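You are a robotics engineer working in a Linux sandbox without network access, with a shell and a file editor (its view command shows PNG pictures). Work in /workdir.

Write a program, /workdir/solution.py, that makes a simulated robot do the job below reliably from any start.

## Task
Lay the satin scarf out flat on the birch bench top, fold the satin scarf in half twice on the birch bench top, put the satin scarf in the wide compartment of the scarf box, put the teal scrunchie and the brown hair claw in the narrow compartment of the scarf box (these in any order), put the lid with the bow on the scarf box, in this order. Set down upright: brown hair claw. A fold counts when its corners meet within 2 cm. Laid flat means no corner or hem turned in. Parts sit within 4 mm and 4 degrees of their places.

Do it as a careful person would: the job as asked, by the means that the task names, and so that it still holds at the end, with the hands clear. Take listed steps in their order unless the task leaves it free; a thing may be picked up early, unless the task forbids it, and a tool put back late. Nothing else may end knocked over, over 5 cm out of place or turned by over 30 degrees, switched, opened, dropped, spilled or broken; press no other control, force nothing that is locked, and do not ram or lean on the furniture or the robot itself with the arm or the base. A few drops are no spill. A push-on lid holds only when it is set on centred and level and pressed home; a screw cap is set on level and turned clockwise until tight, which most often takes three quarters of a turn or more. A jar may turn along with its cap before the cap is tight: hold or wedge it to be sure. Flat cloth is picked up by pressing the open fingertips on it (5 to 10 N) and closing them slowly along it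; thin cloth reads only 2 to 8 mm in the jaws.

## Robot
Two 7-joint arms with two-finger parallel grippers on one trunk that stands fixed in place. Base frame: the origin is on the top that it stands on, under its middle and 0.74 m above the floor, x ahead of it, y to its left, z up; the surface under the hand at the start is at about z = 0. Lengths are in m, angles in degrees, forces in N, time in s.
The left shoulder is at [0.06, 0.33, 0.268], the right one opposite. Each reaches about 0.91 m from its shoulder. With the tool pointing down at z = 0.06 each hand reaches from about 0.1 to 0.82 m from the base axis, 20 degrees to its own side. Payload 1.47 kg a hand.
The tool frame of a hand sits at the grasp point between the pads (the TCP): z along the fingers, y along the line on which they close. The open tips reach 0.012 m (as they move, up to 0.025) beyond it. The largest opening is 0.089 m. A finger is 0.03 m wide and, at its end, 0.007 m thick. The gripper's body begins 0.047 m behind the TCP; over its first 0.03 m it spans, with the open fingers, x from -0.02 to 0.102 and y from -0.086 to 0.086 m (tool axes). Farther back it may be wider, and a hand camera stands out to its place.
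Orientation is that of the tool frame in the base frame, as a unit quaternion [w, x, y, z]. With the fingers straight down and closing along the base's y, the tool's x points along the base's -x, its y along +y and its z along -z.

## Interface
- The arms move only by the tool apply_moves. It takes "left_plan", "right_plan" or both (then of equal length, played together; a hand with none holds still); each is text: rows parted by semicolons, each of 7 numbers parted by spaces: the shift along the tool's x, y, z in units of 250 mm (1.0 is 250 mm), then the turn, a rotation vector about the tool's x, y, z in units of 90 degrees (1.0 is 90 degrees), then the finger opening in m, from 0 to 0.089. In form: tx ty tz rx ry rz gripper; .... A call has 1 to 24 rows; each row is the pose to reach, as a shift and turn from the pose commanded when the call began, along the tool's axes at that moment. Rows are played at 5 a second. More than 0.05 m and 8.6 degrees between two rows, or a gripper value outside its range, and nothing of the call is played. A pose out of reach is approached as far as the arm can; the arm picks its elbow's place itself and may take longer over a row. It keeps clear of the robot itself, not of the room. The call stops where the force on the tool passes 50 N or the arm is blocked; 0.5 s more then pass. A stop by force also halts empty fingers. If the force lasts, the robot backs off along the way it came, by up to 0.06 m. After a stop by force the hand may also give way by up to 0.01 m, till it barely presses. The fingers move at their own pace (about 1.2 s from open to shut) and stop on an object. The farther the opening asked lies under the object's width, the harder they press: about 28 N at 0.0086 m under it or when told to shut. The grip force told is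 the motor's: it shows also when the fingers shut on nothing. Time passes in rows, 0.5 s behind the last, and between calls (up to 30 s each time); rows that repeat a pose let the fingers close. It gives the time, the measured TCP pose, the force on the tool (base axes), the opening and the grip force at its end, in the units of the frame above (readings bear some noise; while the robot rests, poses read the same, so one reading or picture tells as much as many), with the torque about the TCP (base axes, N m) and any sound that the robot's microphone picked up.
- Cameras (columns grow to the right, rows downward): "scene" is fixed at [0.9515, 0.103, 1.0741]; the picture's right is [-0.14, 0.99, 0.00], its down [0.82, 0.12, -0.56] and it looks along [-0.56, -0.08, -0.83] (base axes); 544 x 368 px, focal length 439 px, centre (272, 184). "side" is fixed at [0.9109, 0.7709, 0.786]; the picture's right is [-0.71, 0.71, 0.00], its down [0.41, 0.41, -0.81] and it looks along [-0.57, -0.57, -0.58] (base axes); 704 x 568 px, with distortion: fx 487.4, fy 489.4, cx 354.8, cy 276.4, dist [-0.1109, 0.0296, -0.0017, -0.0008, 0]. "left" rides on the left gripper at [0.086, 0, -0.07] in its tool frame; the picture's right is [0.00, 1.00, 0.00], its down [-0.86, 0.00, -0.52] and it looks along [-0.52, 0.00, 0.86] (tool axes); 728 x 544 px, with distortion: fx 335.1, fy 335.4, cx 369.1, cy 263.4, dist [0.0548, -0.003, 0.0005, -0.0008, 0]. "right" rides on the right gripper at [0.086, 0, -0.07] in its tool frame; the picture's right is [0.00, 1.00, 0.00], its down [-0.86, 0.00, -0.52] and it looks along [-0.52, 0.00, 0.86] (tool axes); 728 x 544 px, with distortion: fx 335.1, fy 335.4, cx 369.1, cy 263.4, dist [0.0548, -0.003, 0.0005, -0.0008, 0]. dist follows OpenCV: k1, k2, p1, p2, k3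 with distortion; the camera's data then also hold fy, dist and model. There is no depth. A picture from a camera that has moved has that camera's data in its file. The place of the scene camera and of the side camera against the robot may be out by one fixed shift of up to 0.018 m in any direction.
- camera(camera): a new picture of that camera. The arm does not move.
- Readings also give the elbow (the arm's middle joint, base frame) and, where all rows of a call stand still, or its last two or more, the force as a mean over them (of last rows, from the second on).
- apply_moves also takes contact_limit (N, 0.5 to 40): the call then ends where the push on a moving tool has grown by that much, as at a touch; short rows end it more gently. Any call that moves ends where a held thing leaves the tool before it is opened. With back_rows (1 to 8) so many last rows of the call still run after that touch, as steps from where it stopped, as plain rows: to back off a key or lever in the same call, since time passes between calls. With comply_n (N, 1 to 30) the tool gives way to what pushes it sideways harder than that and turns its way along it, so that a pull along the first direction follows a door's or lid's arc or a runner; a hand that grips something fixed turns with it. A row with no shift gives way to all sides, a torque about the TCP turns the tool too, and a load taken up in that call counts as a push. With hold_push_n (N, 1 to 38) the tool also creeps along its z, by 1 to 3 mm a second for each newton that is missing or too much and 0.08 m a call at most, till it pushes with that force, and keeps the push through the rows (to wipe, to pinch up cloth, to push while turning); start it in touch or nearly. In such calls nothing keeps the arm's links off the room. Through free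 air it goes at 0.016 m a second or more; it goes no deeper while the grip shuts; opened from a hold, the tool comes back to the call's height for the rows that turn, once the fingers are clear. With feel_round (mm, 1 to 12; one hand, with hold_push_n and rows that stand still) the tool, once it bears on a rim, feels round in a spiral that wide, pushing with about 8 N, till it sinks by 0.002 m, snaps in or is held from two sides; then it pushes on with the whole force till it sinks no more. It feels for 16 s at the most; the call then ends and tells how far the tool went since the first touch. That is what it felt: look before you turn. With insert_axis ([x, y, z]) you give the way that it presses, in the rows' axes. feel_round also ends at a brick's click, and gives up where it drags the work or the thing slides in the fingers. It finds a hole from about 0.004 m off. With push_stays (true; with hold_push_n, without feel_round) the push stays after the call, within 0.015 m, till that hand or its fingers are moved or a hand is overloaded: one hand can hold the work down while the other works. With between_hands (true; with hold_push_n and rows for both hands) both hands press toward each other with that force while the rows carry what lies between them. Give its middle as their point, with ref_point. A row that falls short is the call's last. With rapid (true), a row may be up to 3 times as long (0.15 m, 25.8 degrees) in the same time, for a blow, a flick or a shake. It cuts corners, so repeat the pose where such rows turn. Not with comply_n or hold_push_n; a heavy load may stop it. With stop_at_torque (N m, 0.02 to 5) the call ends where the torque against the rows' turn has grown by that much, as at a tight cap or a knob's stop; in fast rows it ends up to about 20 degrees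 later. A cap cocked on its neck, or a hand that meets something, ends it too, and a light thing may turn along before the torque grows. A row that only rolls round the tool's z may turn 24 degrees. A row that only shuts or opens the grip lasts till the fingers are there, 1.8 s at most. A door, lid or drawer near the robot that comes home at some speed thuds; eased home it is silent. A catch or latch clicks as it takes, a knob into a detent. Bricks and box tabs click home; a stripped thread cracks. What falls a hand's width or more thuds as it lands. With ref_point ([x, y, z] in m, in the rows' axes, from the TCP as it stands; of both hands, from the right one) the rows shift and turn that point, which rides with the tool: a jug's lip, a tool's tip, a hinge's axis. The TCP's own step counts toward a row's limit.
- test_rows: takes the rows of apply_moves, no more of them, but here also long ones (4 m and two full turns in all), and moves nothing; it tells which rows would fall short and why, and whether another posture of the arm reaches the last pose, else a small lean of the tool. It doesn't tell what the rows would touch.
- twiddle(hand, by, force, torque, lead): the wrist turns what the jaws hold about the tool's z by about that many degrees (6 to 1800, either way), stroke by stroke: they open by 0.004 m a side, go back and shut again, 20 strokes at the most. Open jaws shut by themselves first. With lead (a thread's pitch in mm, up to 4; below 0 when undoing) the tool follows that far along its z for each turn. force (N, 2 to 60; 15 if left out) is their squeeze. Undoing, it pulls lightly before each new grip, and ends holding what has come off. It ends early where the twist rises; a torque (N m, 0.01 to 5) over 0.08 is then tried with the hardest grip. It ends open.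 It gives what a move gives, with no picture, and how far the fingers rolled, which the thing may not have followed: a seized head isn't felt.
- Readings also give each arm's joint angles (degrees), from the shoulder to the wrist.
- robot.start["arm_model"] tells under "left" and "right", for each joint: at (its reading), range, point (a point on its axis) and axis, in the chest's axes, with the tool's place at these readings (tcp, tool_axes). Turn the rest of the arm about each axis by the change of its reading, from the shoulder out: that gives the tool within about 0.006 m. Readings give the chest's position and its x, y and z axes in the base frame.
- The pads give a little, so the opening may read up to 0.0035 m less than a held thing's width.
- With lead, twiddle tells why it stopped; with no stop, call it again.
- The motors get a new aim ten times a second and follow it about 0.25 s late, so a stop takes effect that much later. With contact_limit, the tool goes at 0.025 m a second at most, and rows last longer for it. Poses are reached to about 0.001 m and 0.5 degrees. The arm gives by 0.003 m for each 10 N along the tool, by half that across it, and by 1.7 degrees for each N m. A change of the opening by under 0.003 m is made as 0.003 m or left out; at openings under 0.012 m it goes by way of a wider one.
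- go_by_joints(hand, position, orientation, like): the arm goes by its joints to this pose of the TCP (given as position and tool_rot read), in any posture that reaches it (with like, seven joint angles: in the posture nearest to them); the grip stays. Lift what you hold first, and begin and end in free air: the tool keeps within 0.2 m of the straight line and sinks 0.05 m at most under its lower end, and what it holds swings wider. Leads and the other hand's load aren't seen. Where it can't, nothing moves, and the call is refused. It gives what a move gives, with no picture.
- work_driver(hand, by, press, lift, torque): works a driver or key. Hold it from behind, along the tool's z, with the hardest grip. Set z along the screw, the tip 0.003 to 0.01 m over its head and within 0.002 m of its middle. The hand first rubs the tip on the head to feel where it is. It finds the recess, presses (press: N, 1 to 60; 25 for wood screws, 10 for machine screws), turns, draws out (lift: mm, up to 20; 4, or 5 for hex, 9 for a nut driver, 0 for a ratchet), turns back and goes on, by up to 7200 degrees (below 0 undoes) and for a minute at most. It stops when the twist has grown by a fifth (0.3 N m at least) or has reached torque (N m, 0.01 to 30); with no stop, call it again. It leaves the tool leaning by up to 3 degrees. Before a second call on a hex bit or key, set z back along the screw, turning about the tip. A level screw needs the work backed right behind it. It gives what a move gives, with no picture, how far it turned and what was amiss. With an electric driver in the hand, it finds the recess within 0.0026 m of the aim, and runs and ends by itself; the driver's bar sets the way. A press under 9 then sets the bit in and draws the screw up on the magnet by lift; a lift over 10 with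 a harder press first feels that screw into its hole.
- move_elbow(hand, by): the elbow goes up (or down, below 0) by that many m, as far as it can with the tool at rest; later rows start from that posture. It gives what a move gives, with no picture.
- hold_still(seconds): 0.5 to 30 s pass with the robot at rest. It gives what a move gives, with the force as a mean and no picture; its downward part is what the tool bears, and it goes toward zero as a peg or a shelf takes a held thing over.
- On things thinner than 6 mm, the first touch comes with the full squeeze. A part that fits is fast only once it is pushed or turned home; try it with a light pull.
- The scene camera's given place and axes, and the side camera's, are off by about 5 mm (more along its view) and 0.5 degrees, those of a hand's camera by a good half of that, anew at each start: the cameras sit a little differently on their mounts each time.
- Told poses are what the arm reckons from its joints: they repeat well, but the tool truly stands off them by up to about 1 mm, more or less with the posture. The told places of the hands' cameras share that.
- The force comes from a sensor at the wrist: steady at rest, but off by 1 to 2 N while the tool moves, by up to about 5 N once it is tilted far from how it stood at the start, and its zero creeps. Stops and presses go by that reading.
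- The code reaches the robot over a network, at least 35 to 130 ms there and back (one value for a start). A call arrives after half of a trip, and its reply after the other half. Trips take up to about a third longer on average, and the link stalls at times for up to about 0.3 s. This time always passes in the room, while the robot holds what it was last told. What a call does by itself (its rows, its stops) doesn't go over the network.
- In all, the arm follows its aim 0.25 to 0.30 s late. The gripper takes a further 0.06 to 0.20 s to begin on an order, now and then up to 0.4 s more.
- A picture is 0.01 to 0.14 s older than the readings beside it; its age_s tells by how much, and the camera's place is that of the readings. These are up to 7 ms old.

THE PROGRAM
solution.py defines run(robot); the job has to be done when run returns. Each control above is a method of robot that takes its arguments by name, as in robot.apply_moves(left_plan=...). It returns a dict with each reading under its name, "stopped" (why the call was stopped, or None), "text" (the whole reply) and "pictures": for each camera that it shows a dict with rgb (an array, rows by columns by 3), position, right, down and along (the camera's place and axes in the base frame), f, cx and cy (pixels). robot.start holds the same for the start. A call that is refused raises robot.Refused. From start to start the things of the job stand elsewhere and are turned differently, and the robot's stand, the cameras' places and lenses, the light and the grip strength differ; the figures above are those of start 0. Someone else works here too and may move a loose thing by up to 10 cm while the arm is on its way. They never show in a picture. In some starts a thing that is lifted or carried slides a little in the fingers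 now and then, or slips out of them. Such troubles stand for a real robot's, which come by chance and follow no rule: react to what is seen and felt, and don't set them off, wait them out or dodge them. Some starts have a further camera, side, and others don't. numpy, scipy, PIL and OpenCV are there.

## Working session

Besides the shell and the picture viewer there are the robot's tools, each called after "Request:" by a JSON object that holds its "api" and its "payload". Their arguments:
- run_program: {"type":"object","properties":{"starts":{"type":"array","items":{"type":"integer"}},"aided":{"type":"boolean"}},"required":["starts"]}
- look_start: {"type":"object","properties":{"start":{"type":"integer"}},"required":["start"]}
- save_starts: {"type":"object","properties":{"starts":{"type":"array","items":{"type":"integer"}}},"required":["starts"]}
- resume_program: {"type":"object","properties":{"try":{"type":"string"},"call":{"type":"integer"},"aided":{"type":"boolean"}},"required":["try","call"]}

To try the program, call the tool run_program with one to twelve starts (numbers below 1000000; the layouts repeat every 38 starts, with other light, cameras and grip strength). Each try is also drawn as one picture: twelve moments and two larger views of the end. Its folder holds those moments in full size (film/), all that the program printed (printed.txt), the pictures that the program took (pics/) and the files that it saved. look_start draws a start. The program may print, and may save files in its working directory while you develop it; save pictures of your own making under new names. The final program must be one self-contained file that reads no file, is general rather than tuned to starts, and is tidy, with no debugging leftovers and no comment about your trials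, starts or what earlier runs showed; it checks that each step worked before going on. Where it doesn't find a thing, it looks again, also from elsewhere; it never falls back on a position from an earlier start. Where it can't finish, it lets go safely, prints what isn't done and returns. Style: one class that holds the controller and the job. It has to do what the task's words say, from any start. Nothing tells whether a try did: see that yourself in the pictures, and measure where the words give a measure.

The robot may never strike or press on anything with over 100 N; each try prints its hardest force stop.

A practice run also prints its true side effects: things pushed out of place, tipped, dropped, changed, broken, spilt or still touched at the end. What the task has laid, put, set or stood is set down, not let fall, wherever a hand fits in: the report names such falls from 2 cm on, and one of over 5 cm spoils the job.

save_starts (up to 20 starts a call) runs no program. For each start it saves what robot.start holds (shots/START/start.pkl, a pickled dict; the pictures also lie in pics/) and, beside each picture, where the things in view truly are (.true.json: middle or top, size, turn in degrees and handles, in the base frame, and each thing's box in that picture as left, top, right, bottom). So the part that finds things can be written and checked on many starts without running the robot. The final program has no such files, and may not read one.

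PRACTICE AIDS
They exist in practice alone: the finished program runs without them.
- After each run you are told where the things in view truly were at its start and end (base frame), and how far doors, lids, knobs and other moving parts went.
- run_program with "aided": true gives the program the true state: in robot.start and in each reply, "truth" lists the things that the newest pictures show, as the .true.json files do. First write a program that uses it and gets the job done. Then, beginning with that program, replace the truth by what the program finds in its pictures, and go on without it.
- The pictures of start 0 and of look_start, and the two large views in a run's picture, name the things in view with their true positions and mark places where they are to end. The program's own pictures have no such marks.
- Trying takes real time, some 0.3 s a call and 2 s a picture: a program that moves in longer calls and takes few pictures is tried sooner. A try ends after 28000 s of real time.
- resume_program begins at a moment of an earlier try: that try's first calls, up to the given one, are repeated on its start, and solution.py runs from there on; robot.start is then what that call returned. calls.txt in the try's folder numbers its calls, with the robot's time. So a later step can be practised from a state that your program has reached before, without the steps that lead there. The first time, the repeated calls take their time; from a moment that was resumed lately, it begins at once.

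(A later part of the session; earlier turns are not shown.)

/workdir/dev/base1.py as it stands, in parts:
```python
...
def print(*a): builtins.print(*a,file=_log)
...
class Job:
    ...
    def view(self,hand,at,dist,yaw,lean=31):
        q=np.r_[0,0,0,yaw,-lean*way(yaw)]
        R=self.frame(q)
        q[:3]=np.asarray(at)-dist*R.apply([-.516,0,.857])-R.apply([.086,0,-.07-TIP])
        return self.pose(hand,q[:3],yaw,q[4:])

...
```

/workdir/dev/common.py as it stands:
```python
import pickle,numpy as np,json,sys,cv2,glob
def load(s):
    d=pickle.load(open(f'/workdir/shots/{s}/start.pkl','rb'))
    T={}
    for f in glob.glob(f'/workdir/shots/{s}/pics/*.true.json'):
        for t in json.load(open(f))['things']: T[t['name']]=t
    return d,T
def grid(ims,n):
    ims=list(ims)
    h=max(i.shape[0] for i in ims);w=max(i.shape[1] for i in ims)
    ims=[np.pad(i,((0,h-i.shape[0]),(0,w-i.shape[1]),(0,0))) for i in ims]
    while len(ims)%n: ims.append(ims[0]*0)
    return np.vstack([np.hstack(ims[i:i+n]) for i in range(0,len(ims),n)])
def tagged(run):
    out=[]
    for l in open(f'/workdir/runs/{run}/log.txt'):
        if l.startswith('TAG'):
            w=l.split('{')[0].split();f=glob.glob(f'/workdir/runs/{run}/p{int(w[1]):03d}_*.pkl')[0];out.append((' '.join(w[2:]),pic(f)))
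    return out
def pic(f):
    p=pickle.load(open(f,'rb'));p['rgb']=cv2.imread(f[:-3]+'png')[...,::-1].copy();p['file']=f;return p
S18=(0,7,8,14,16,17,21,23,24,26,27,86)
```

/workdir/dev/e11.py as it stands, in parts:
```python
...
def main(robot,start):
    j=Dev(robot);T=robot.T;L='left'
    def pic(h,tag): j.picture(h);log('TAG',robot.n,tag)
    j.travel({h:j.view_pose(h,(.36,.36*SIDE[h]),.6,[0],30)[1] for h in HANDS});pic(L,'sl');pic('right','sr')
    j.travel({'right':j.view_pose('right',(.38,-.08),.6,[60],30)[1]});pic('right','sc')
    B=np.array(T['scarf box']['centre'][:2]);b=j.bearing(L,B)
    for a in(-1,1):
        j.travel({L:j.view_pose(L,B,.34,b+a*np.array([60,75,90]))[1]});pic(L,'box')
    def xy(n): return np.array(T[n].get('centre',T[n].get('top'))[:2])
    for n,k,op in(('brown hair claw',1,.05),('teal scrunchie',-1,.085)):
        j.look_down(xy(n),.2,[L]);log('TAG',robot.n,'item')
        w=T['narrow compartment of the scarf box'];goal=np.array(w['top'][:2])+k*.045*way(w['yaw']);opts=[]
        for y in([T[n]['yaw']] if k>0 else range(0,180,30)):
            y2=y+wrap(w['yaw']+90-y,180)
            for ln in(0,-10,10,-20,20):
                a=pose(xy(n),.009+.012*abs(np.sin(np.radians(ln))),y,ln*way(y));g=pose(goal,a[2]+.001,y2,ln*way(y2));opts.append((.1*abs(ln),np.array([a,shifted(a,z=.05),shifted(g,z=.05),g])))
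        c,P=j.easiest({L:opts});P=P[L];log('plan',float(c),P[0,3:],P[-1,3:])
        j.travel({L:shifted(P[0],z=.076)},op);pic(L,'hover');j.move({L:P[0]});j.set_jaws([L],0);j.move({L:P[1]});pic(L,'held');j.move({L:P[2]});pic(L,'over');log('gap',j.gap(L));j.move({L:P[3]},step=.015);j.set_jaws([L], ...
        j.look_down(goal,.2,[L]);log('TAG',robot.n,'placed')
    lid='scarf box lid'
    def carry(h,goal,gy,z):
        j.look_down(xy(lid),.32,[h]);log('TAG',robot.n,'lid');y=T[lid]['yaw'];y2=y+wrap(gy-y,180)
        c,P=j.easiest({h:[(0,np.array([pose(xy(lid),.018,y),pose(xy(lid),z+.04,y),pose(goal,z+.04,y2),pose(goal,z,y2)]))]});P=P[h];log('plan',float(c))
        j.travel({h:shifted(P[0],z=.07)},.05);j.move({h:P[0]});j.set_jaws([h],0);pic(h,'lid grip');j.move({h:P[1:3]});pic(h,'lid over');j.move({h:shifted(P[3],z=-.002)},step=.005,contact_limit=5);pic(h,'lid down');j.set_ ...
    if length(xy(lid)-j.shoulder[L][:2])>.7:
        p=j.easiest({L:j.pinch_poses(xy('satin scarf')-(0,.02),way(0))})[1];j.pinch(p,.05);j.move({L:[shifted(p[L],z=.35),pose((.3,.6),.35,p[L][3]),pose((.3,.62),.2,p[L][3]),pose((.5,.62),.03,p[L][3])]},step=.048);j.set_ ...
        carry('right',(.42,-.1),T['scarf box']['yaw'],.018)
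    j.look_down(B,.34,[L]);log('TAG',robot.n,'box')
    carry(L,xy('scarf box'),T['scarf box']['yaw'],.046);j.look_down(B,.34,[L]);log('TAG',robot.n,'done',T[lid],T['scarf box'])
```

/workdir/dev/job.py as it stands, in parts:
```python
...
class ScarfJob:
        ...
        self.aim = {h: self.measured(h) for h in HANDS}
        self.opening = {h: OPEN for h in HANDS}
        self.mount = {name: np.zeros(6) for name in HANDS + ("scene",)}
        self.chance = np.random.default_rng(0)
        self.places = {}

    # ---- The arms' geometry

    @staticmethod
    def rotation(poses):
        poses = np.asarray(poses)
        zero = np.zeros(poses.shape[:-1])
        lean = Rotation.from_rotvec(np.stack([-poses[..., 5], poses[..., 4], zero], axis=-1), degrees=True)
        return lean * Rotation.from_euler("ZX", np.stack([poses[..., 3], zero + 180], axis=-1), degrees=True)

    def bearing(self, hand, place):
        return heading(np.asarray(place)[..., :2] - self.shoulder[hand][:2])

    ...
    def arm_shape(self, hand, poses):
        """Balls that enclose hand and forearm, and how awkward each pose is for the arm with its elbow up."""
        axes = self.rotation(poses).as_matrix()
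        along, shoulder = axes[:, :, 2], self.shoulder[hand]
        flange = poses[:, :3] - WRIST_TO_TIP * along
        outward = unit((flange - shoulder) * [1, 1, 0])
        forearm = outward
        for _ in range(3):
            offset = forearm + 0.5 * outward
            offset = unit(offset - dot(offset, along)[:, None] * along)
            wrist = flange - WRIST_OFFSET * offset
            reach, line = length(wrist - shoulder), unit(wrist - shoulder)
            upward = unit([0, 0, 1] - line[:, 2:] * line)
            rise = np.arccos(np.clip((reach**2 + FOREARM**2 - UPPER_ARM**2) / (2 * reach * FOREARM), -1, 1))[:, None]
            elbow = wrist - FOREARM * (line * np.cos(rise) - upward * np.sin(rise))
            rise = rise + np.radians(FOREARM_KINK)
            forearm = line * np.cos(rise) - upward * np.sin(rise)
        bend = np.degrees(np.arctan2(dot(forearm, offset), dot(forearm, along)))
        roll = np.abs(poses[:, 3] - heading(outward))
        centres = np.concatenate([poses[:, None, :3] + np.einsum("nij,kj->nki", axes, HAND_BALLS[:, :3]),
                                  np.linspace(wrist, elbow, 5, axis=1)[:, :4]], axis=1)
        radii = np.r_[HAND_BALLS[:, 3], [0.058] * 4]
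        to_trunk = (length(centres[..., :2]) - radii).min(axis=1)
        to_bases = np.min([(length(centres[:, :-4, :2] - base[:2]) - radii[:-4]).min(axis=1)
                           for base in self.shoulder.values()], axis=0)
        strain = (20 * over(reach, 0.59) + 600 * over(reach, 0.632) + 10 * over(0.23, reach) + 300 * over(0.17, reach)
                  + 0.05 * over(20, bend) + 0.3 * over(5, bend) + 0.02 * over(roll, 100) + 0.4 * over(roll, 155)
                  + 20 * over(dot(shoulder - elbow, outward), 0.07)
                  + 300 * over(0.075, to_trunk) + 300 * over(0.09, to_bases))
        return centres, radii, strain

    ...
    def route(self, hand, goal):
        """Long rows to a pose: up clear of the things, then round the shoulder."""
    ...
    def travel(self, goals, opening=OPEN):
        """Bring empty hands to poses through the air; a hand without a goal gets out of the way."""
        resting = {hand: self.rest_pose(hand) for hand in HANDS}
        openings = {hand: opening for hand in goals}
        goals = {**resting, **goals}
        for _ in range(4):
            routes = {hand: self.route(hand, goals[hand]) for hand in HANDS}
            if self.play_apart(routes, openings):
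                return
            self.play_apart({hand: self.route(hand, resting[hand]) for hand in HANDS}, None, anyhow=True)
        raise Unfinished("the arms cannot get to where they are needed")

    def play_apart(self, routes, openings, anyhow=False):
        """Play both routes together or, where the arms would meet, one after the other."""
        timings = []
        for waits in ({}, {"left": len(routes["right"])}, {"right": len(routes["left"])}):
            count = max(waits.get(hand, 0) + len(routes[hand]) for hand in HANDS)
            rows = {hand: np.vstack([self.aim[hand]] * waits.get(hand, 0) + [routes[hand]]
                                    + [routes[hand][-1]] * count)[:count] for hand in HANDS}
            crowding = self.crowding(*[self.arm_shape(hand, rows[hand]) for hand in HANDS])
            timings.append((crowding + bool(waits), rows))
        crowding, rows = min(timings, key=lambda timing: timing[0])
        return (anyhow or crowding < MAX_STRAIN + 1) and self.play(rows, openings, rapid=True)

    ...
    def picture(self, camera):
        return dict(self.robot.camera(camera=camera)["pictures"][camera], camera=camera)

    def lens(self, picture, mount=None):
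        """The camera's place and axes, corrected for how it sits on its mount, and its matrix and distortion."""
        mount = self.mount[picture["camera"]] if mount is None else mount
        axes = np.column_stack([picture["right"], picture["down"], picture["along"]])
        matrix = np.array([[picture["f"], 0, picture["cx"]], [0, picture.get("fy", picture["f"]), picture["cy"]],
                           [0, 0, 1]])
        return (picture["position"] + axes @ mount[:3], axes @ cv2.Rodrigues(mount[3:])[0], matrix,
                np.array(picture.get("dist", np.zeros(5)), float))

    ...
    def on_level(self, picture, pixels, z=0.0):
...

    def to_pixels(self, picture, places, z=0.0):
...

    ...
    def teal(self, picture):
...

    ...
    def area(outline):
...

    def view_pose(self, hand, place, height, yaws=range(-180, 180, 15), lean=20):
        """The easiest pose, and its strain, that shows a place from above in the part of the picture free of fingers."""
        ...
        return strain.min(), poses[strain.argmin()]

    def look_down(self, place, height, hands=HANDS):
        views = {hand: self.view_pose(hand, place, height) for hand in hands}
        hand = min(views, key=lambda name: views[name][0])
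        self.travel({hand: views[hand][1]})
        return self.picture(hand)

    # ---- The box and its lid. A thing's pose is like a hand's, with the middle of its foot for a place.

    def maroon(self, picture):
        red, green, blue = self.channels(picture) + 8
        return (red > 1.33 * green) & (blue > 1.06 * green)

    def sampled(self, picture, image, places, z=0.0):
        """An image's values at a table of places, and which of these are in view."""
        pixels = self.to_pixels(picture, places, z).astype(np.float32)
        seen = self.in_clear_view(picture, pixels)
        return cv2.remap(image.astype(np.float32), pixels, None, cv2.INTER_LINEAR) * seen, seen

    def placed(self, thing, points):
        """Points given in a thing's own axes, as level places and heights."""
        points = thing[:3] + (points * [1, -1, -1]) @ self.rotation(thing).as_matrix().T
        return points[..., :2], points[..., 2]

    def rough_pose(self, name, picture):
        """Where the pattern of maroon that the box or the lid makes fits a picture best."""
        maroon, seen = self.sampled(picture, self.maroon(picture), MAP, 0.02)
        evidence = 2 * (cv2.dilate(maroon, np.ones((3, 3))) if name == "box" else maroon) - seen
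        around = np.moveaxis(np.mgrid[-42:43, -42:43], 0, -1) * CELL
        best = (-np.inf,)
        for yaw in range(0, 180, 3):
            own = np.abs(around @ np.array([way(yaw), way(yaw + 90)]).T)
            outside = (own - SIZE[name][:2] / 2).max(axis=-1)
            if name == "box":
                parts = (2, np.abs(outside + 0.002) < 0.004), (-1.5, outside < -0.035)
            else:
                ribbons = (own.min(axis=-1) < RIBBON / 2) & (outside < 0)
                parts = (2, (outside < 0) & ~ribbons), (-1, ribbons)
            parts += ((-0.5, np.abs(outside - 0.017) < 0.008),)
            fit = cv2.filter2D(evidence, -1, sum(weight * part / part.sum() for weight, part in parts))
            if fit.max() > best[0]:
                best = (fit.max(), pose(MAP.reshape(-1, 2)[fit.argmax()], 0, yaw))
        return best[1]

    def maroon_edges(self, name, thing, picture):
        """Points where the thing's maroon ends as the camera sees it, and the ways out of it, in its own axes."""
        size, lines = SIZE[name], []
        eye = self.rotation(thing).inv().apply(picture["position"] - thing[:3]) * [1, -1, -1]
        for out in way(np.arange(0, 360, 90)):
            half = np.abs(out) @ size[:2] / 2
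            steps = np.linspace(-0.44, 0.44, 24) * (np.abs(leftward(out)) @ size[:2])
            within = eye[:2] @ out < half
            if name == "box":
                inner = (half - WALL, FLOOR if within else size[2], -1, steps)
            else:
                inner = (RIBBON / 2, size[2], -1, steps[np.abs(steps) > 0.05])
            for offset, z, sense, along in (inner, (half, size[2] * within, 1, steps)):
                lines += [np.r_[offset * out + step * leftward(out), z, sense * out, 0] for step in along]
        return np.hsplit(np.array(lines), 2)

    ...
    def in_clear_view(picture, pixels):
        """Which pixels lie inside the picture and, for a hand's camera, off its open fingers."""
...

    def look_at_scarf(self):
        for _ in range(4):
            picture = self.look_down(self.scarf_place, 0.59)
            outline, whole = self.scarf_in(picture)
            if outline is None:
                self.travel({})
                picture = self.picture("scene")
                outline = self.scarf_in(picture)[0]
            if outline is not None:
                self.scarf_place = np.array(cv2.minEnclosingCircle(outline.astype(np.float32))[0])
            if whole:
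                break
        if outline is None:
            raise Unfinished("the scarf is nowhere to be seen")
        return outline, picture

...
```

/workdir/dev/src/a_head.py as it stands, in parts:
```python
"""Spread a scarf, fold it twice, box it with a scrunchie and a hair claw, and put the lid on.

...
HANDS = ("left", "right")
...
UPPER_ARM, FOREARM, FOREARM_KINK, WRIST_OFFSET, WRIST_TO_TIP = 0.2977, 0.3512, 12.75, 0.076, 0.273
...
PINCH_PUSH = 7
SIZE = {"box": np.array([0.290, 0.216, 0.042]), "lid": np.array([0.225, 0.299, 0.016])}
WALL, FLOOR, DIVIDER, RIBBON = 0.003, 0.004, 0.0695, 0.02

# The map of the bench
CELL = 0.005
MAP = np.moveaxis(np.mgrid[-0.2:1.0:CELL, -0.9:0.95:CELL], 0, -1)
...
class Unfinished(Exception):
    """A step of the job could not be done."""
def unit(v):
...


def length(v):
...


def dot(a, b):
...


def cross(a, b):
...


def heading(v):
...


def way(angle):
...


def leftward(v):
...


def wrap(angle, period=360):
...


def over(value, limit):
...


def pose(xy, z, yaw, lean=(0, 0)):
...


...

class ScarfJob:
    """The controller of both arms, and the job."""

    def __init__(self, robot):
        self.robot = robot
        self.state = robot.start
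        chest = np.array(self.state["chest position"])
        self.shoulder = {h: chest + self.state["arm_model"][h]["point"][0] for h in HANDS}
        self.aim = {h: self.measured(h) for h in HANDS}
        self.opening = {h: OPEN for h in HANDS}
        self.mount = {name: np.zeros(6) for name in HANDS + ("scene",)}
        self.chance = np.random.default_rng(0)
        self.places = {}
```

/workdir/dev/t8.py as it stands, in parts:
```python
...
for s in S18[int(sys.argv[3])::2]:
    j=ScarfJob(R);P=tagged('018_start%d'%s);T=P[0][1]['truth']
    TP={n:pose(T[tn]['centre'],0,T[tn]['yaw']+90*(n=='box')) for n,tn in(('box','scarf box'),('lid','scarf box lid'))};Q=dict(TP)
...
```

View /workdir/dev/m.png

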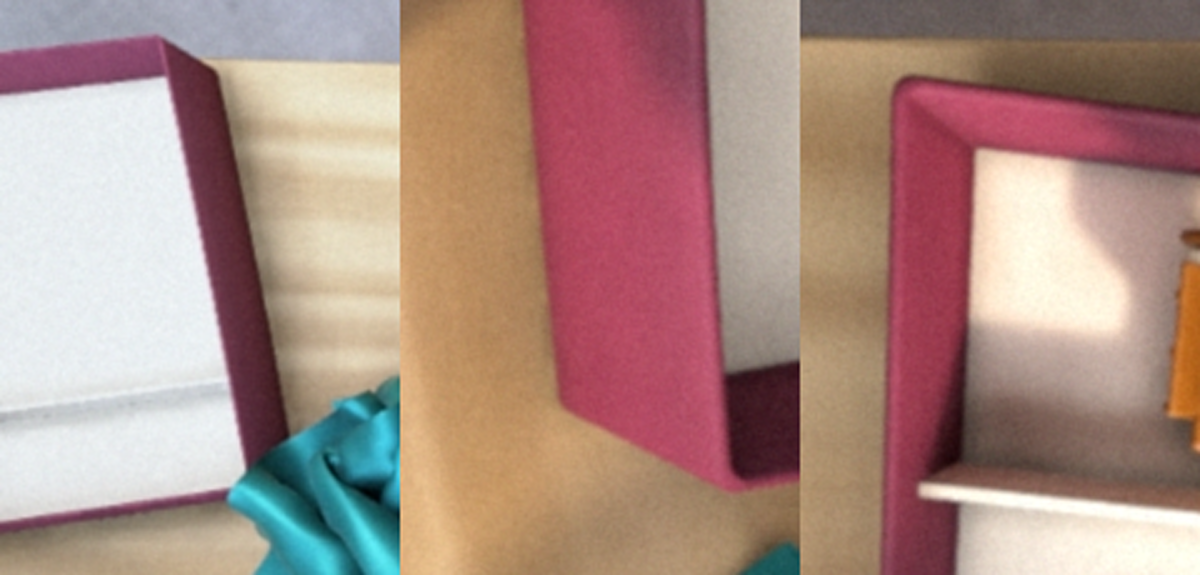

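```bash
cd /workdir/dev; cp -r src src_old; python3 - <<'E'
def sub(p,a,b):
    s=open('src/'+p).read();assert s.count(a)==1,(p,a,s.count(a));open('src/'+p,'w').write(s.replace(a,b))
sub('a_head.py','''SIZE = {"box": np.array([0.290, 0.216, 0.042]), "lid": np.array([0.225, 0.299, 0.016])}
WALL, FLOOR, DIVIDER, RIBBON = 0.003, 0.004, 0.0695, 0.02

# The map of the bench
''','''FOLD_DEPTH = 0.04
FOLD_INSET = 0.019
FOLD_ARC = np.array([[0, 0], [0.1, 0.04], [0.3, 0.088], [0.5, 0.116], [0.72, 0.092], [0.92, 0.036], [1, 0.0065]])
SIZE = {"box": np.array([0.290, 0.216, 0.042]), "lid": np.array([0.2245, 0.2985, 0.0175])}
WALL, FLOOR, BEVEL, DIVIDER, RIBBON, SKIRT = 0.0033, 0.004, 0.001, 0.0695, 0.023, 0.014
WIDE_MIDDLE, NARROW_MIDDLE = -0.037, 0.106
JAWS_FOR = {"lid": 0.05, "claw": 0.05, "scrunchie": 0.085}
GRIP_HEIGHT = {"lid": 0.02, "claw": 0.005, "scrunchie": 0.005}

# The bench and its map
BENCH_DEPTH = 0.835
''')
sub('a_head.py','''        self.places = {}
''','''        self.places = {}
        self.front_edge = None
        self.clearance = None
        self.work_place = self.scarf_place = np.array([0.4, 0.0])
        self.work_turn = 0.0
''')
sub('a_head.py','''class ScarfJob:''','''def oblong(middles, turn, size):
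    """Places spread over oblongs of a size."""
    own = np.mgrid[-0.5:0.5:7j, -0.5:0.5:7j].reshape(2, -1).T * size
    return np.asarray(middles)[..., None, :] + own @ way([turn, turn + 90])


def outside(places, middle, turn, size):
    """How far places lie outside an oblong."""
    return (np.abs((places - middle) @ way([turn, turn + 90]).T) - np.divide(size, 2)).max(axis=-1)


class ScarfJob:''')
sub('b_arm.py','''        strain = (20 * over(reach, 0.59)''','''        to_wall = BENCH_DEPTH - np.maximum((self.behind_edge(centres[..., :2]) + radii).max(axis=1),
                                           self.behind_edge(elbow[:, :2]))
        strain = (20 * over(reach, 0.59)''')
sub('b_arm.py','300 * over(0.09, to_bases))','300 * over(0.09, to_bases) + 200 * over(0.06, to_wall))')
sub('b_arm.py','''            if self.play_apart(routes, openings):
                return
            self.play_apart({hand: self.route(hand, resting[hand]) for hand in HANDS}, None, anyhow=True)
''','''            arrived = self.play_apart(routes, openings)
            if not arrived:
                self.play_apart({hand: self.route(hand, resting[hand]) for hand in HANDS}, None, anyhow=True)
            self.raise_elbows()
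            if arrived:
                return
''')
sub('b_arm.py','''        for _ in range(4):
            routes''','''        for _ in range(3):
            routes''')
sub('b_arm.py','''    def play_apart(''','''    def raise_elbows(self):
        """An elbow drifts sideways as its hand turns; bring it back up, clear of the wall and the other arm."""
        for hand in HANDS:
            flange = self.aim[hand][:3] - self.rotation(self.aim[hand]).apply([0, 0, WRIST_TO_TIP])
            if abs(cross(way(self.bearing(hand, flange)), self.state[hand + "_elbow"] - self.shoulder[hand])) > 0.06:
                self.state = self.robot.move_elbow(hand=hand, by=0.3)

    def play_apart(''')
E
cat > src/d_things.py <<'E'
    # ---- The box and its lid. A thing's pose is like a hand's, with the middle of its foot for a place.

    def placed(self, thing, points):
        """Points given in a thing's own axes, as level places and heights."""
        points = thing[:3] + np.multiply(points, [1, -1, -1]) @ self.rotation(thing).as_matrix().T
        return points[..., :2], points[..., 2]

    def rough_pose(self, name, picture, foot):
        """Where the pattern of maroon that the box or the lid makes fits a picture best."""
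        maroon, seen = self.sampled(picture, self.maroon(picture), MAP, foot + 0.02)
        evidence = 2 * (cv2.dilate(maroon, np.ones((3, 3))) if name == "box" else maroon) - seen
        around = np.moveaxis(np.mgrid[-42:43, -42:43], 0, -1) * CELL
        best = (-np.inf,)
        for yaw in range(0, 180, 3):
            beyond = outside(around, 0, yaw, SIZE[name][:2])
            if name == "box":
                parts = [(2, np.abs(beyond + 0.002) < 0.004), (-1.5, beyond < -0.035)]
            else:
                ribbons = (np.abs(around @ way([yaw, yaw + 90]).T).min(axis=-1) < RIBBON / 2) & (beyond < 0)
                parts = [(2, (beyond < 0) & ~ribbons), (-1, ribbons)]
            parts.append((-0.5, np.abs(beyond - 0.017) < 0.008))
            fit = cv2.filter2D(evidence, -1, sum(weight * part / part.sum() for weight, part in parts))
            if fit.max() > best[0]:
                best = (fit.max(), pose(MAP.reshape(-1, 2)[fit.argmax()], foot, yaw))
        return best[1]

    def maroon_edges(self, name, thing, picture):
        """Points where the thing's maroon ends as the camera sees it, and the ways out of it, in its own axes."""
        size, top, lines = SIZE[name][:2], SIZE[name][2] - BEVEL, []
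        eye = self.rotation(thing).inv().apply(picture["position"] - thing[:3])[:2] * [1, -1]
        for out in way(np.arange(0, 360, 90)):
            half = np.abs(out) @ size / 2
            steps = np.linspace(-0.44, 0.44, 24) * (np.abs(leftward(out)) @ size)
            within = eye @ out < half
            outer = (half, top if within else 3 * BEVEL, out, steps)
            if name == "box":
                inner = (half - WALL, FLOOR if within else top, -out, steps)
            else:
                inner = (RIBBON / 2, top, -out, steps[np.abs(steps) > 0.05])
            for offset, z, outward, along in (inner, outer):
                lines += [np.r_[offset * out + step * leftward(out), z, outward, 0] for step in along]
        return np.hsplit(np.array(lines), 2)

    def edge_marks(self, name, thing, picture, reach):
        """Find those edges within reach of where they should be: their points, pixels and normals in the picture."""
        def pixels_of(own):
            return self.to_pixels(picture, *self.placed(thing, own))

        points, outward = self.maroon_edges(name, thing, picture)
        red, green, blue = self.channels(picture, 0.9)
        steps = np.linspace(-reach, reach, 41)
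        shade, seen = self.sampled(picture, 2 * green - red - blue,
                                   *self.placed(thing, points[:, None] + steps[:, None] * outward[:, None]))
        slope = ndimage.gaussian_filter1d(shade, 1.5, axis=1, order=1)
        weight = over(slope, 0.6 * slope.max(axis=1, keepdims=True)) + 1e-9
        found = points + (weight @ steps / weight.sum(axis=1))[:, None] * outward
        pixels = pixels_of(found)
        normals = leftward(unit(pixels_of(found + 0.002 * np.cross([0, 0, 1], outward)) - pixels))
        beside = (pixels[:, None] + np.c_[[-3, -2, -1, 3]] * normals[:, None]).astype(np.float32)
        maroon = cv2.remap(self.maroon(picture).astype(np.float32), beside, None, cv2.INTER_LINEAR) > 0.5
        good = seen.all(axis=1) & maroon[:, :3].any(axis=1) & ~maroon[:, 3]
        return points[good], pixels[good], normals[good]

    def misfit(self, thing, picture, marks):
        points, pixels, normals = marks
        return dot(self.to_pixels(picture, *self.placed(thing, points)) - pixels, normals)

    def exact_pose(self, name, picture, thing):
        """Fit the box or the lid to its edges, from a pose near the true one. None if they do not fit."""
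        freedom = np.array([0.02, 0.02, 0.01, 10, 3, 3] if name == "lid" else [0.02, 0.02, 0.001, 10, 0, 0])
        for reach in (0.016, 0.009, 0.005, 0.005):
            marks = self.edge_marks(name, thing, picture, reach)
            fit = least_squares(lambda change: np.r_[self.misfit(thing + freedom * change, picture, marks), change],
                                np.zeros(6), loss="soft_l1", f_scale=0.4)
            thing = thing + freedom * fit.x
        normals = marks[2][np.abs(fit.fun[:-6]) < 1.2]
        both_ways = np.linalg.eigvalsh(normals.T @ normals)[0] > 14
        return thing if both_ways and len(normals) > max(55, 0.65 * len(marks[2])) else None

    def calibrate(self, hand, name, pictures):
        """Work out how a hand's camera sits on its mount, from its views of one thing from several sides."""
        def misfits(change):
            self.mount[hand] = change[:6] * [0.003, 0.003, 0.005, 0.005, 0.005, 0.005]
            self.places[name] = first + pose(0.02 * change[6:8], -first[2], 5 * change[8])
            return np.concatenate([change] + [self.misfit(self.places[name], *view) for view in zip(pictures, marks)])

        first, change = self.places[name], np.zeros(9)
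        for reach in (0.014, 0.007, 0.005):
            marks = [self.edge_marks(name, self.places[name], picture, reach) for picture in pictures]
            change = least_squares(misfits, change, loss="soft_l1", f_scale=0.6).x
            misfits(change)

    def face_narrow_end(self, pictures):
        """Turn the box's pose toward the end where the pale divider hides a strip of the walls."""
        def maroon_at(end):
            points = np.array([[[end * DIVIDER, side * (SIZE["box"][1] / 2 - WALL - 0.002), z]
                                for z in np.linspace(0.018, 0.03, 5)] for side in (-1, 1)])
            return sum(self.sampled(picture, self.maroon(picture), *self.placed(self.places["box"], points))[0].sum()
                       for picture in pictures)

        self.places["box"][3] += 180 * (maroon_at(1) > maroon_at(-1))

    def in_box(self, along, across=0.0):
        return self.placed(self.places["box"], [along, across, 0])[0]

    # ---- Finding things

    def small_thing(self, name, picture):
        """The pose of the patch that has the colour and the size of the claw or the scrunchie, or None."""
        mask, size = (self.brown(picture), (0.023, 0.045)) if name == "claw" else (self.teal(picture), (0.053, 0.056))
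        best = (0.6, None)
        for blob in self.blobs(mask):
            outline = self.on_level(picture, blob, 0.018).astype(np.float32)
            middle, sides, turn = cv2.minAreaRect(outline)
            doubt = np.abs(np.sort(sides) / size - 1).max() + 2 * over(0.45, self.area(outline) / np.prod(size))
            if doubt < best[0] and self.behind_edge(middle) > 0 and self.in_clear_view(picture, blob).all():
                best = (doubt, pose(middle, FLOOR, turn + 90 * (sides[1] > sides[0])))
        return best[1]

    def spot(self, name, picture):
        """A thing's pose in a picture, or None; it is noted as the thing's place."""
        last = self.places.get(name)
        if name in SIZE:
            found = None if last is None else self.exact_pose(name, picture, last)
            for foot in (0, 0.02, 0.04) if name == "lid" else (0,):
                if found is None:
                    found = self.exact_pose(name, picture, self.rough_pose(name, picture, foot))
        else:
            found = self.small_thing(name, picture)
        if found is not None:
            if last is not None:
                found[3] = last[3] + wrap(found[3] - last[3], 180)
            self.places[name] = found
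        return found

    def look_round(self):
        """Pictures of the whole bench, each time from somewhat other places."""
        for hand, place in (("left", (0.44, 0.5)), ("left", (0.44, 0.2)), ("right", (0.38, -0.05)), ("right", (0.42, -0.42))):
            yield self.look_down(place + self.chance.uniform(-0.03, 0.03, 2), 0.52, [hand])

    def locate(self, name):
        """Look at a thing from right above it; where it is gone, look for it all over the bench."""
        for _ in range(5):
            last = self.places.pop(name, None) if name not in SIZE else self.places.get(name)
            found = None
            if last is not None:
                found = self.spot(name, self.look_down(last[:2], 0.33 if name in SIZE else 0.22))
            if found is None:
                any(self.spot(name, picture) is not None for picture in self.look_round())
            elif length(found[:2] - last[:2]) < 0.03:
                return found
        raise Unfinished(f"the {name} is nowhere to be seen")

    # ---- The bench

    def behind_edge(self, places):
        """How far places lie behind the bench's front edge."""
        outward, offset = self.front_edge
        return offset - np.asarray(places) @ outward

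    def wood_map(self, pictures):
        """The cells of the map that look like the bench top in any picture, and those that any picture shows."""
        woods, seens = zip(*[self.sampled(picture, self.wood(picture), MAP) for picture in pictures])
        return ndimage.binary_opening(np.max(woods, axis=0) > 0.5), np.any(seens, axis=0)

    def find_front_edge(self, pictures):
        """The line ahead of the robot along which most wood ends."""
        wood, seen = self.wood_map(pictures)
        fall = -np.stack(np.gradient(ndimage.gaussian_filter(1.0 * wood, 1)), axis=-1)
        border = (length(fall) > 0.1) & ndimage.binary_erosion(seen, iterations=4)
        best = (-np.inf,)
        for outward in way(np.arange(-70, 70.1, 0.5)):
            votes, offsets = np.histogram(MAP[border] @ outward, np.arange(0.3, 0.9, CELL), weights=fall[border] @ outward)
            votes = ndimage.gaussian_filter1d(votes, 1)
            if votes.max() > best[0]:
                best = (votes.max(), outward, offsets[votes.argmax()] + CELL / 2)
        self.front_edge = best[1:]

    def map_bench(self, pictures):
        """Map how far each cell is from the bench's edges and from the things that are to stay where they are."""
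        self.find_front_edge(pictures)
        free = self.wood_map(pictures)[0].astype(np.uint8)
        for name, size in SIZE.items():
            free[outside(MAP, self.places[name][:2], self.places[name][3], size[:2]) < 0.005] = 1
        for outline, _ in map(self.scarf_in, pictures):
            if outline is not None:
                cv2.fillPoly(free, [np.int32((outline - MAP[0, 0])[:, ::-1] / CELL)], 1)
        taken = ndimage.binary_opening(free == 0, iterations=3, border_value=1) | (self.behind_edge(MAP) < 0)
        self.clearance = CELL * (ndimage.distance_transform_edt(~taken) - ndimage.distance_transform_edt(taken))

    def room(self, places, names=("box", "lid")):
        """How far places are from all that is mapped and from the named things."""
        cells = np.moveaxis((places - MAP[0, 0]) / CELL, -1, 0)
        return np.min([ndimage.map_coordinates(self.clearance, cells, order=1, cval=-1)]
                      + [outside(places, self.places[name][:2], self.places[name][3], SIZE[name][:2]) for name in names],
                      axis=0)

    def survey(self):
        self.find_front_edge([self.picture("scene")])
        pictures = list(self.look_round())
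        for name, picture in itertools.product(("box", "lid", "claw", "scrunchie"), pictures[1::2] + pictures[::2]):
            if name not in self.places:
                self.spot(name, picture)
        for hand in HANDS:
            for name in set(SIZE) - set(self.places):
                self.locate(name)
            name = min(SIZE, key=lambda thing: length(self.places[thing][:2] - self.shoulder[hand][:2] - (0.4, 0)))
            views = [(self.spot(name, picture), picture) for picture in pictures if picture["camera"] == hand]
            for side in (-1, 1):
                place = self.places[name][:2]
                yaws = self.bearing(hand, place) + side * np.arange(45, 91, 15)
                self.travel({hand: self.view_pose(hand, place, 0.29, yaws)[1]})
                pictures.append(self.picture(hand))
                views.append((self.spot(name, pictures[-1]), pictures[-1]))
            self.calibrate(hand, name, [picture for found, picture in views
                                        if found is not None and length((found - self.places[name])[:2]) < 0.022])
        self.face_narrow_end(pictures)
        self.map_bench(pictures)

E
python3 - <<'E'
def sub(p,a,b):
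    s=open('src/'+p).read();assert s.count(a)==1,(p,a,s.count(a));open('src/'+p,'w').write(s.replace(a,b))
sub('c_see.py','''    def lens(self, picture, mount=None):''','''    def lens(self, picture):''')
sub('c_see.py','''self.mount[picture["camera"]] if mount is None else mount''','''self.mount[picture["camera"]]''')
sub('c_see.py','''    @staticmethod
    def blobs(''','''    def maroon(self, picture):
        red, green, blue = self.channels(picture) + 8
        return (red > 1.33 * green) & (blue > 1.06 * green)

    def brown(self, picture):
        red, green, blue = self.channels(picture) + 8
        return ndimage.binary_closing((red > 1.24 * green) & (blue < 0.8 * green) & (red > 2.05 * blue), iterations=2)

    def wood(self, picture):
        red, green, blue = self.channels(picture, 1.2) + 8
        return (red > 0.95 * green) & (red < 1.45 * green) & (blue < 0.905 * green) & (red > 1.12 * blue) & (green > 45)

    @staticmethod
    def blobs(''')
s=open('src/e_scarf.py').read();a=s.index('    @staticmethod\n    def in_clear_view');b=s.index('    def look_at_scarf');blk=s[a:b];open('src/e_scarf.py','w').write(s[:a]+s[b:])
sub('c_see.py','''    @staticmethod
    def channels(''',blk+'''    def sampled(self, picture, image, places, z=0.0):
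        """An image's values at a table of places, and which of these are in view."""
        pixels = self.to_pixels(picture, places, z).astype(np.float32)
        seen = self.in_clear_view(picture, pixels)
        return cv2.remap(image.astype(np.float32), pixels, None, cv2.INTER_LINEAR) * seen, seen

    @staticmethod
    def channels(''')
E
./mk.sh e11.py; cat > t9.py <<'E'
from common import *
from job import *
out=[]
for s in range(40):
    class R: start,T=load(s)
    j=ScarfJob(R);p=dict(R.start['pictures']['scene'],camera='scene');j.find_front_edge([p]);out.append('%d:%.0f,%.3f'%(s,heading(j.front_edge[0]),j.front_edge[1]))
print(*out)
for s in S18:
    class R: start,T=load(s%38)
    j=ScarfJob(R);P=tagged('018_start%d'%s);j.find_front_edge([p for t,p in P[:5]]);T=P[0][1]['truth']
    for t,p in P[:5]:j.spot('box',p)
    j.calibrate('left','box',[P[i][1] for i in(0,3,4)]);j.face_narrow_end([p for t,p in P[:5]])
    o=lambda v:str(np.int32(np.round(v)).tolist()).replace(' ','')
    L=[s,'%.0f,%.3f'%(heading(j.front_edge[0]),j.front_edge[1]),'narrow',o(1e3*(j.in_box(NARROW_MIDDLE)-T['narrow compartment of the scarf box']['top'][:2]))]
    for n,tn,tags in(('claw','brown hair claw',('sl','sr','sc','item','hover','placed')),('scrunchie','teal scrunchie',('sl','sr','sc','item','hover','placed')),('lid','scarf box lid',('lid','lid grip','lid over','lid down','done'))):
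        L.append('\n   '+n)
        for t,p in P:
            if t in tags:
                w=p['truth'][tn]
                if t.startswith('lid '): j.places[n]=pose(w['centre'],w['centre'][2]-.021,w['yaw'])+[.003,-.003,.002,1,0,0]
                f=j.spot(n,p)
                L.append('-' if f is None else o(np.r_[1e3*(f[:2]-w['centre'][:2]),[wrap(f[3]-w['yaw'],180)] if 'yaw' in w else [],[1e3*(f[2]+.021-w['centre'][2]),10*length(f[4:]),w['tilt']] if n=='lid' else []]))
    print(*L)
E
python3 t9.py
```

```text
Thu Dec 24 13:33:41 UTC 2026
0:0,0.658 1:0,0.663 2:0,0.663 3:2,0.678 4:0,0.683 5:0,0.668 6:0,0.658 7:0,0.668 8:0,0.658 9:-0,0.663 10:0,0.653 11:0,0.658 12:-44,0.518 13:0,0.663 14:-44,0.518 15:0,0.668 16:0,0.673 17:-46,0.523 18:0,0.658 19:0,0.668 20:-5,0.703 21:-45,0.493 22:-45,0.533 23:-45,0.423 24:-44,0.408 25:0,0.668 26:-44,0.523 27:-0,0.693 28:0,0.663 29:0,0.688 30:0,0.683 31:0,0.673 32:-0,0.658 33:0,0.673 34:-46,0.533 35:0,0.668 36:-45,0.518 37:-0,0.653 38:-0,0.683 39:0,0.668
0 0,0.653 narrow [0,-1] 
   claw - [1,2,-5] [-3,1,3] [-1,0,1] [-2,0,2] [-3,-2,-1] - - - 
   scrunchie [-1,0] - [-1,-5] [0,-3] [-1,-4] - [1,-1] [-2,-2] [0,-1] 
   lid
7 0,0.658 narrow [2,0] 
   claw [0,0,-1] - [-1,4,5] [0,0,-1] [3,3,-1] [1,-1,-1] [2,-5,-33] - - 
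   scrunchie [2,1] - [-1,0] [-1,0] - - [0,0] [4,0] [0,0] 
   lid
8 0,0.663 narrow [1,0] 
   claw [-3,1,-1] - [-4,2,10] [0,0,2] [0,-2,1] [1,0,0] - - [1,-2,0] 
   scrunchie [2,3] - [-1,-3] - [1,4] - [0,1] [1,-1] [2,0] 
   lid
14 -45,0.518 narrow [-1,-1] 
   claw [1,-1,0] - [4,2,-2] [1,0,1] [0,-1,1] [0,0,2] - [-9,-8,65] - 
   scrunchie [-2,0] - - - - - [0,0] [1,0] [0,-1] 
   lid [0,0,0,1,1,0] - [-1,0,0,1,2,0] - -
16 0,0.658 narrow [1,0] 
   claw - [-3,7,2] [-4,2,-2] [1,0,1] [1,2,-1] [0,0,0] - - [0,3,0] 
   scrunchie [3,1] - [-2,-2] - [1,-2] - [1,-1] [3,0] [1,-1] 
   lid
17 -45,0.508 narrow [1,0] 
   claw [4,0,-1] - [-3,3,-1] [2,-1,0] [1,-2,0] [1,-2,0] - - [5,-5,10] 
   scrunchie [-1,0] - - - - - [1,-1] [1,0] [1,-1] 
   lid [1,-1,0,1,1,0] - - - [1,-1,0,1,1,0]
21 -45,0.513 narrow [0,0] 
   claw [3,-1,-1] - - [2,0,1] [0,0,0] [-1,1,-1] - - [3,1,0] 
   scrunchie [2,0] - - - [3,0] - [2,0] [1,-1] [1,0] 
   lid [1,-2,0,0,1,0] - - - [1,-1,0,0,1,0]
23 -45,0.413 narrow [-2,-1] 
   claw [1,0,0] - - [0,-1,0] [0,-1,0] [-2,1,-1] - - [2,1,0] 
   scrunchie [-1,2] - [-4,7] - - - [-2,0] [-1,-1] [-1,-1] 
   lid [0,-1,-1,0,0,0] - - - [0,-1,-1,0,0,0]
24 -45,0.413 narrow [-1,0] 
   claw [1,1,0] - - [1,-1,0] [-2,-2,0] [0,0,0] - - [3,2,-1] 
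   scrunchie [-1,1] - - - [1,1] - [0,1] [-1,2] [0,1] 
   lid [0,0,0,1,1,0] - - - [0,0,0,1,1,0]
26 -45,0.508 narrow [0,1] 
   claw [2,0,3] - - [0,0,2] [-1,0,1] [0,0,-1] - - [2,4,-1] 
   scrunchie [-1,1] - - - [-1,0] - [0,0] [0,0] [0,1] 
   lid [-1,0,-1,1,2,0] - - - [0,2,0,-1,28,3]
27 0,0.653 narrow [0,0] 
   claw [-2,0,5] - [-6,3,3] [1,0,1] [1,1,1] [1,0,0] - - [1,2,1] 
   scrunchie [1,1] - [-3,-1] - [2,4] - [0,1] [1,-2] [0,0] 
   lid
86 0,0.658 narrow [0,0] 
   claw [-1,-1,1] [1,7,-10] [-1,3,-2] [1,0,1] [-1,3,-1] - - - [1,2,-1] 
   scrunchie - [-2,-4] [-2,-3] - - - [-1,0] [0,-2] [0,-1] 
   lid
```

```bash
cd /workdir/dev; cat > t10.py <<'E'
from common import *
from job import *
ims=[];big=[]
for s in S18:
    class R: start,T=load(s%38)
    j=ScarfJob(R);P=tagged('018_start%d'%s)
    for i in(5,9):
        p=P[i][1];c=p['truth']['brown hair claw']['centre'];x,y=np.int32(j.to_pixels(p,c[:2],.02));im=p['rgb'][y-65:y+65,x-65:x+65,::-1].copy();m=j.brown(p)[y-65:y+65,x-65:x+65]
        cv2.drawContours(im,[b[:,None] for b in j.blobs(m)],-1,(255,0,0),1);ims.append(im)
    if s in(17,26):
        for t,p in P[:5]:j.spot('box',p)
        j.calibrate('left','box',[P[i][1] for i in(0,3,4)])
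        for t,p in P:
            if t==('lid over' if s==17 else 'lid down'):
                w=p['truth']['scarf box lid'];q=pose(w['centre'],w['centre'][2]-.021,w['yaw']);M=j.edge_marks('lid',q,p,.005);im=p['rgb'][...,::-1].copy()
                for a in j.to_pixels(p,*j.placed(q,j.maroon_edges('lid',q,p)[0])): cv2.circle(im,np.int32(np.clip(a,-99,999)),2,(255,0,0),-1)
                for a in M[1]: cv2.circle(im,np.int32(a),2,(0,255,0),-1)
                big.append(im)
cv2.imwrite('m.png',grid([grid(ims,12),grid(big,2)],1)[np.r_[:260,544:1088]])
E
python3 t10.py
```

```text
(no output)
```

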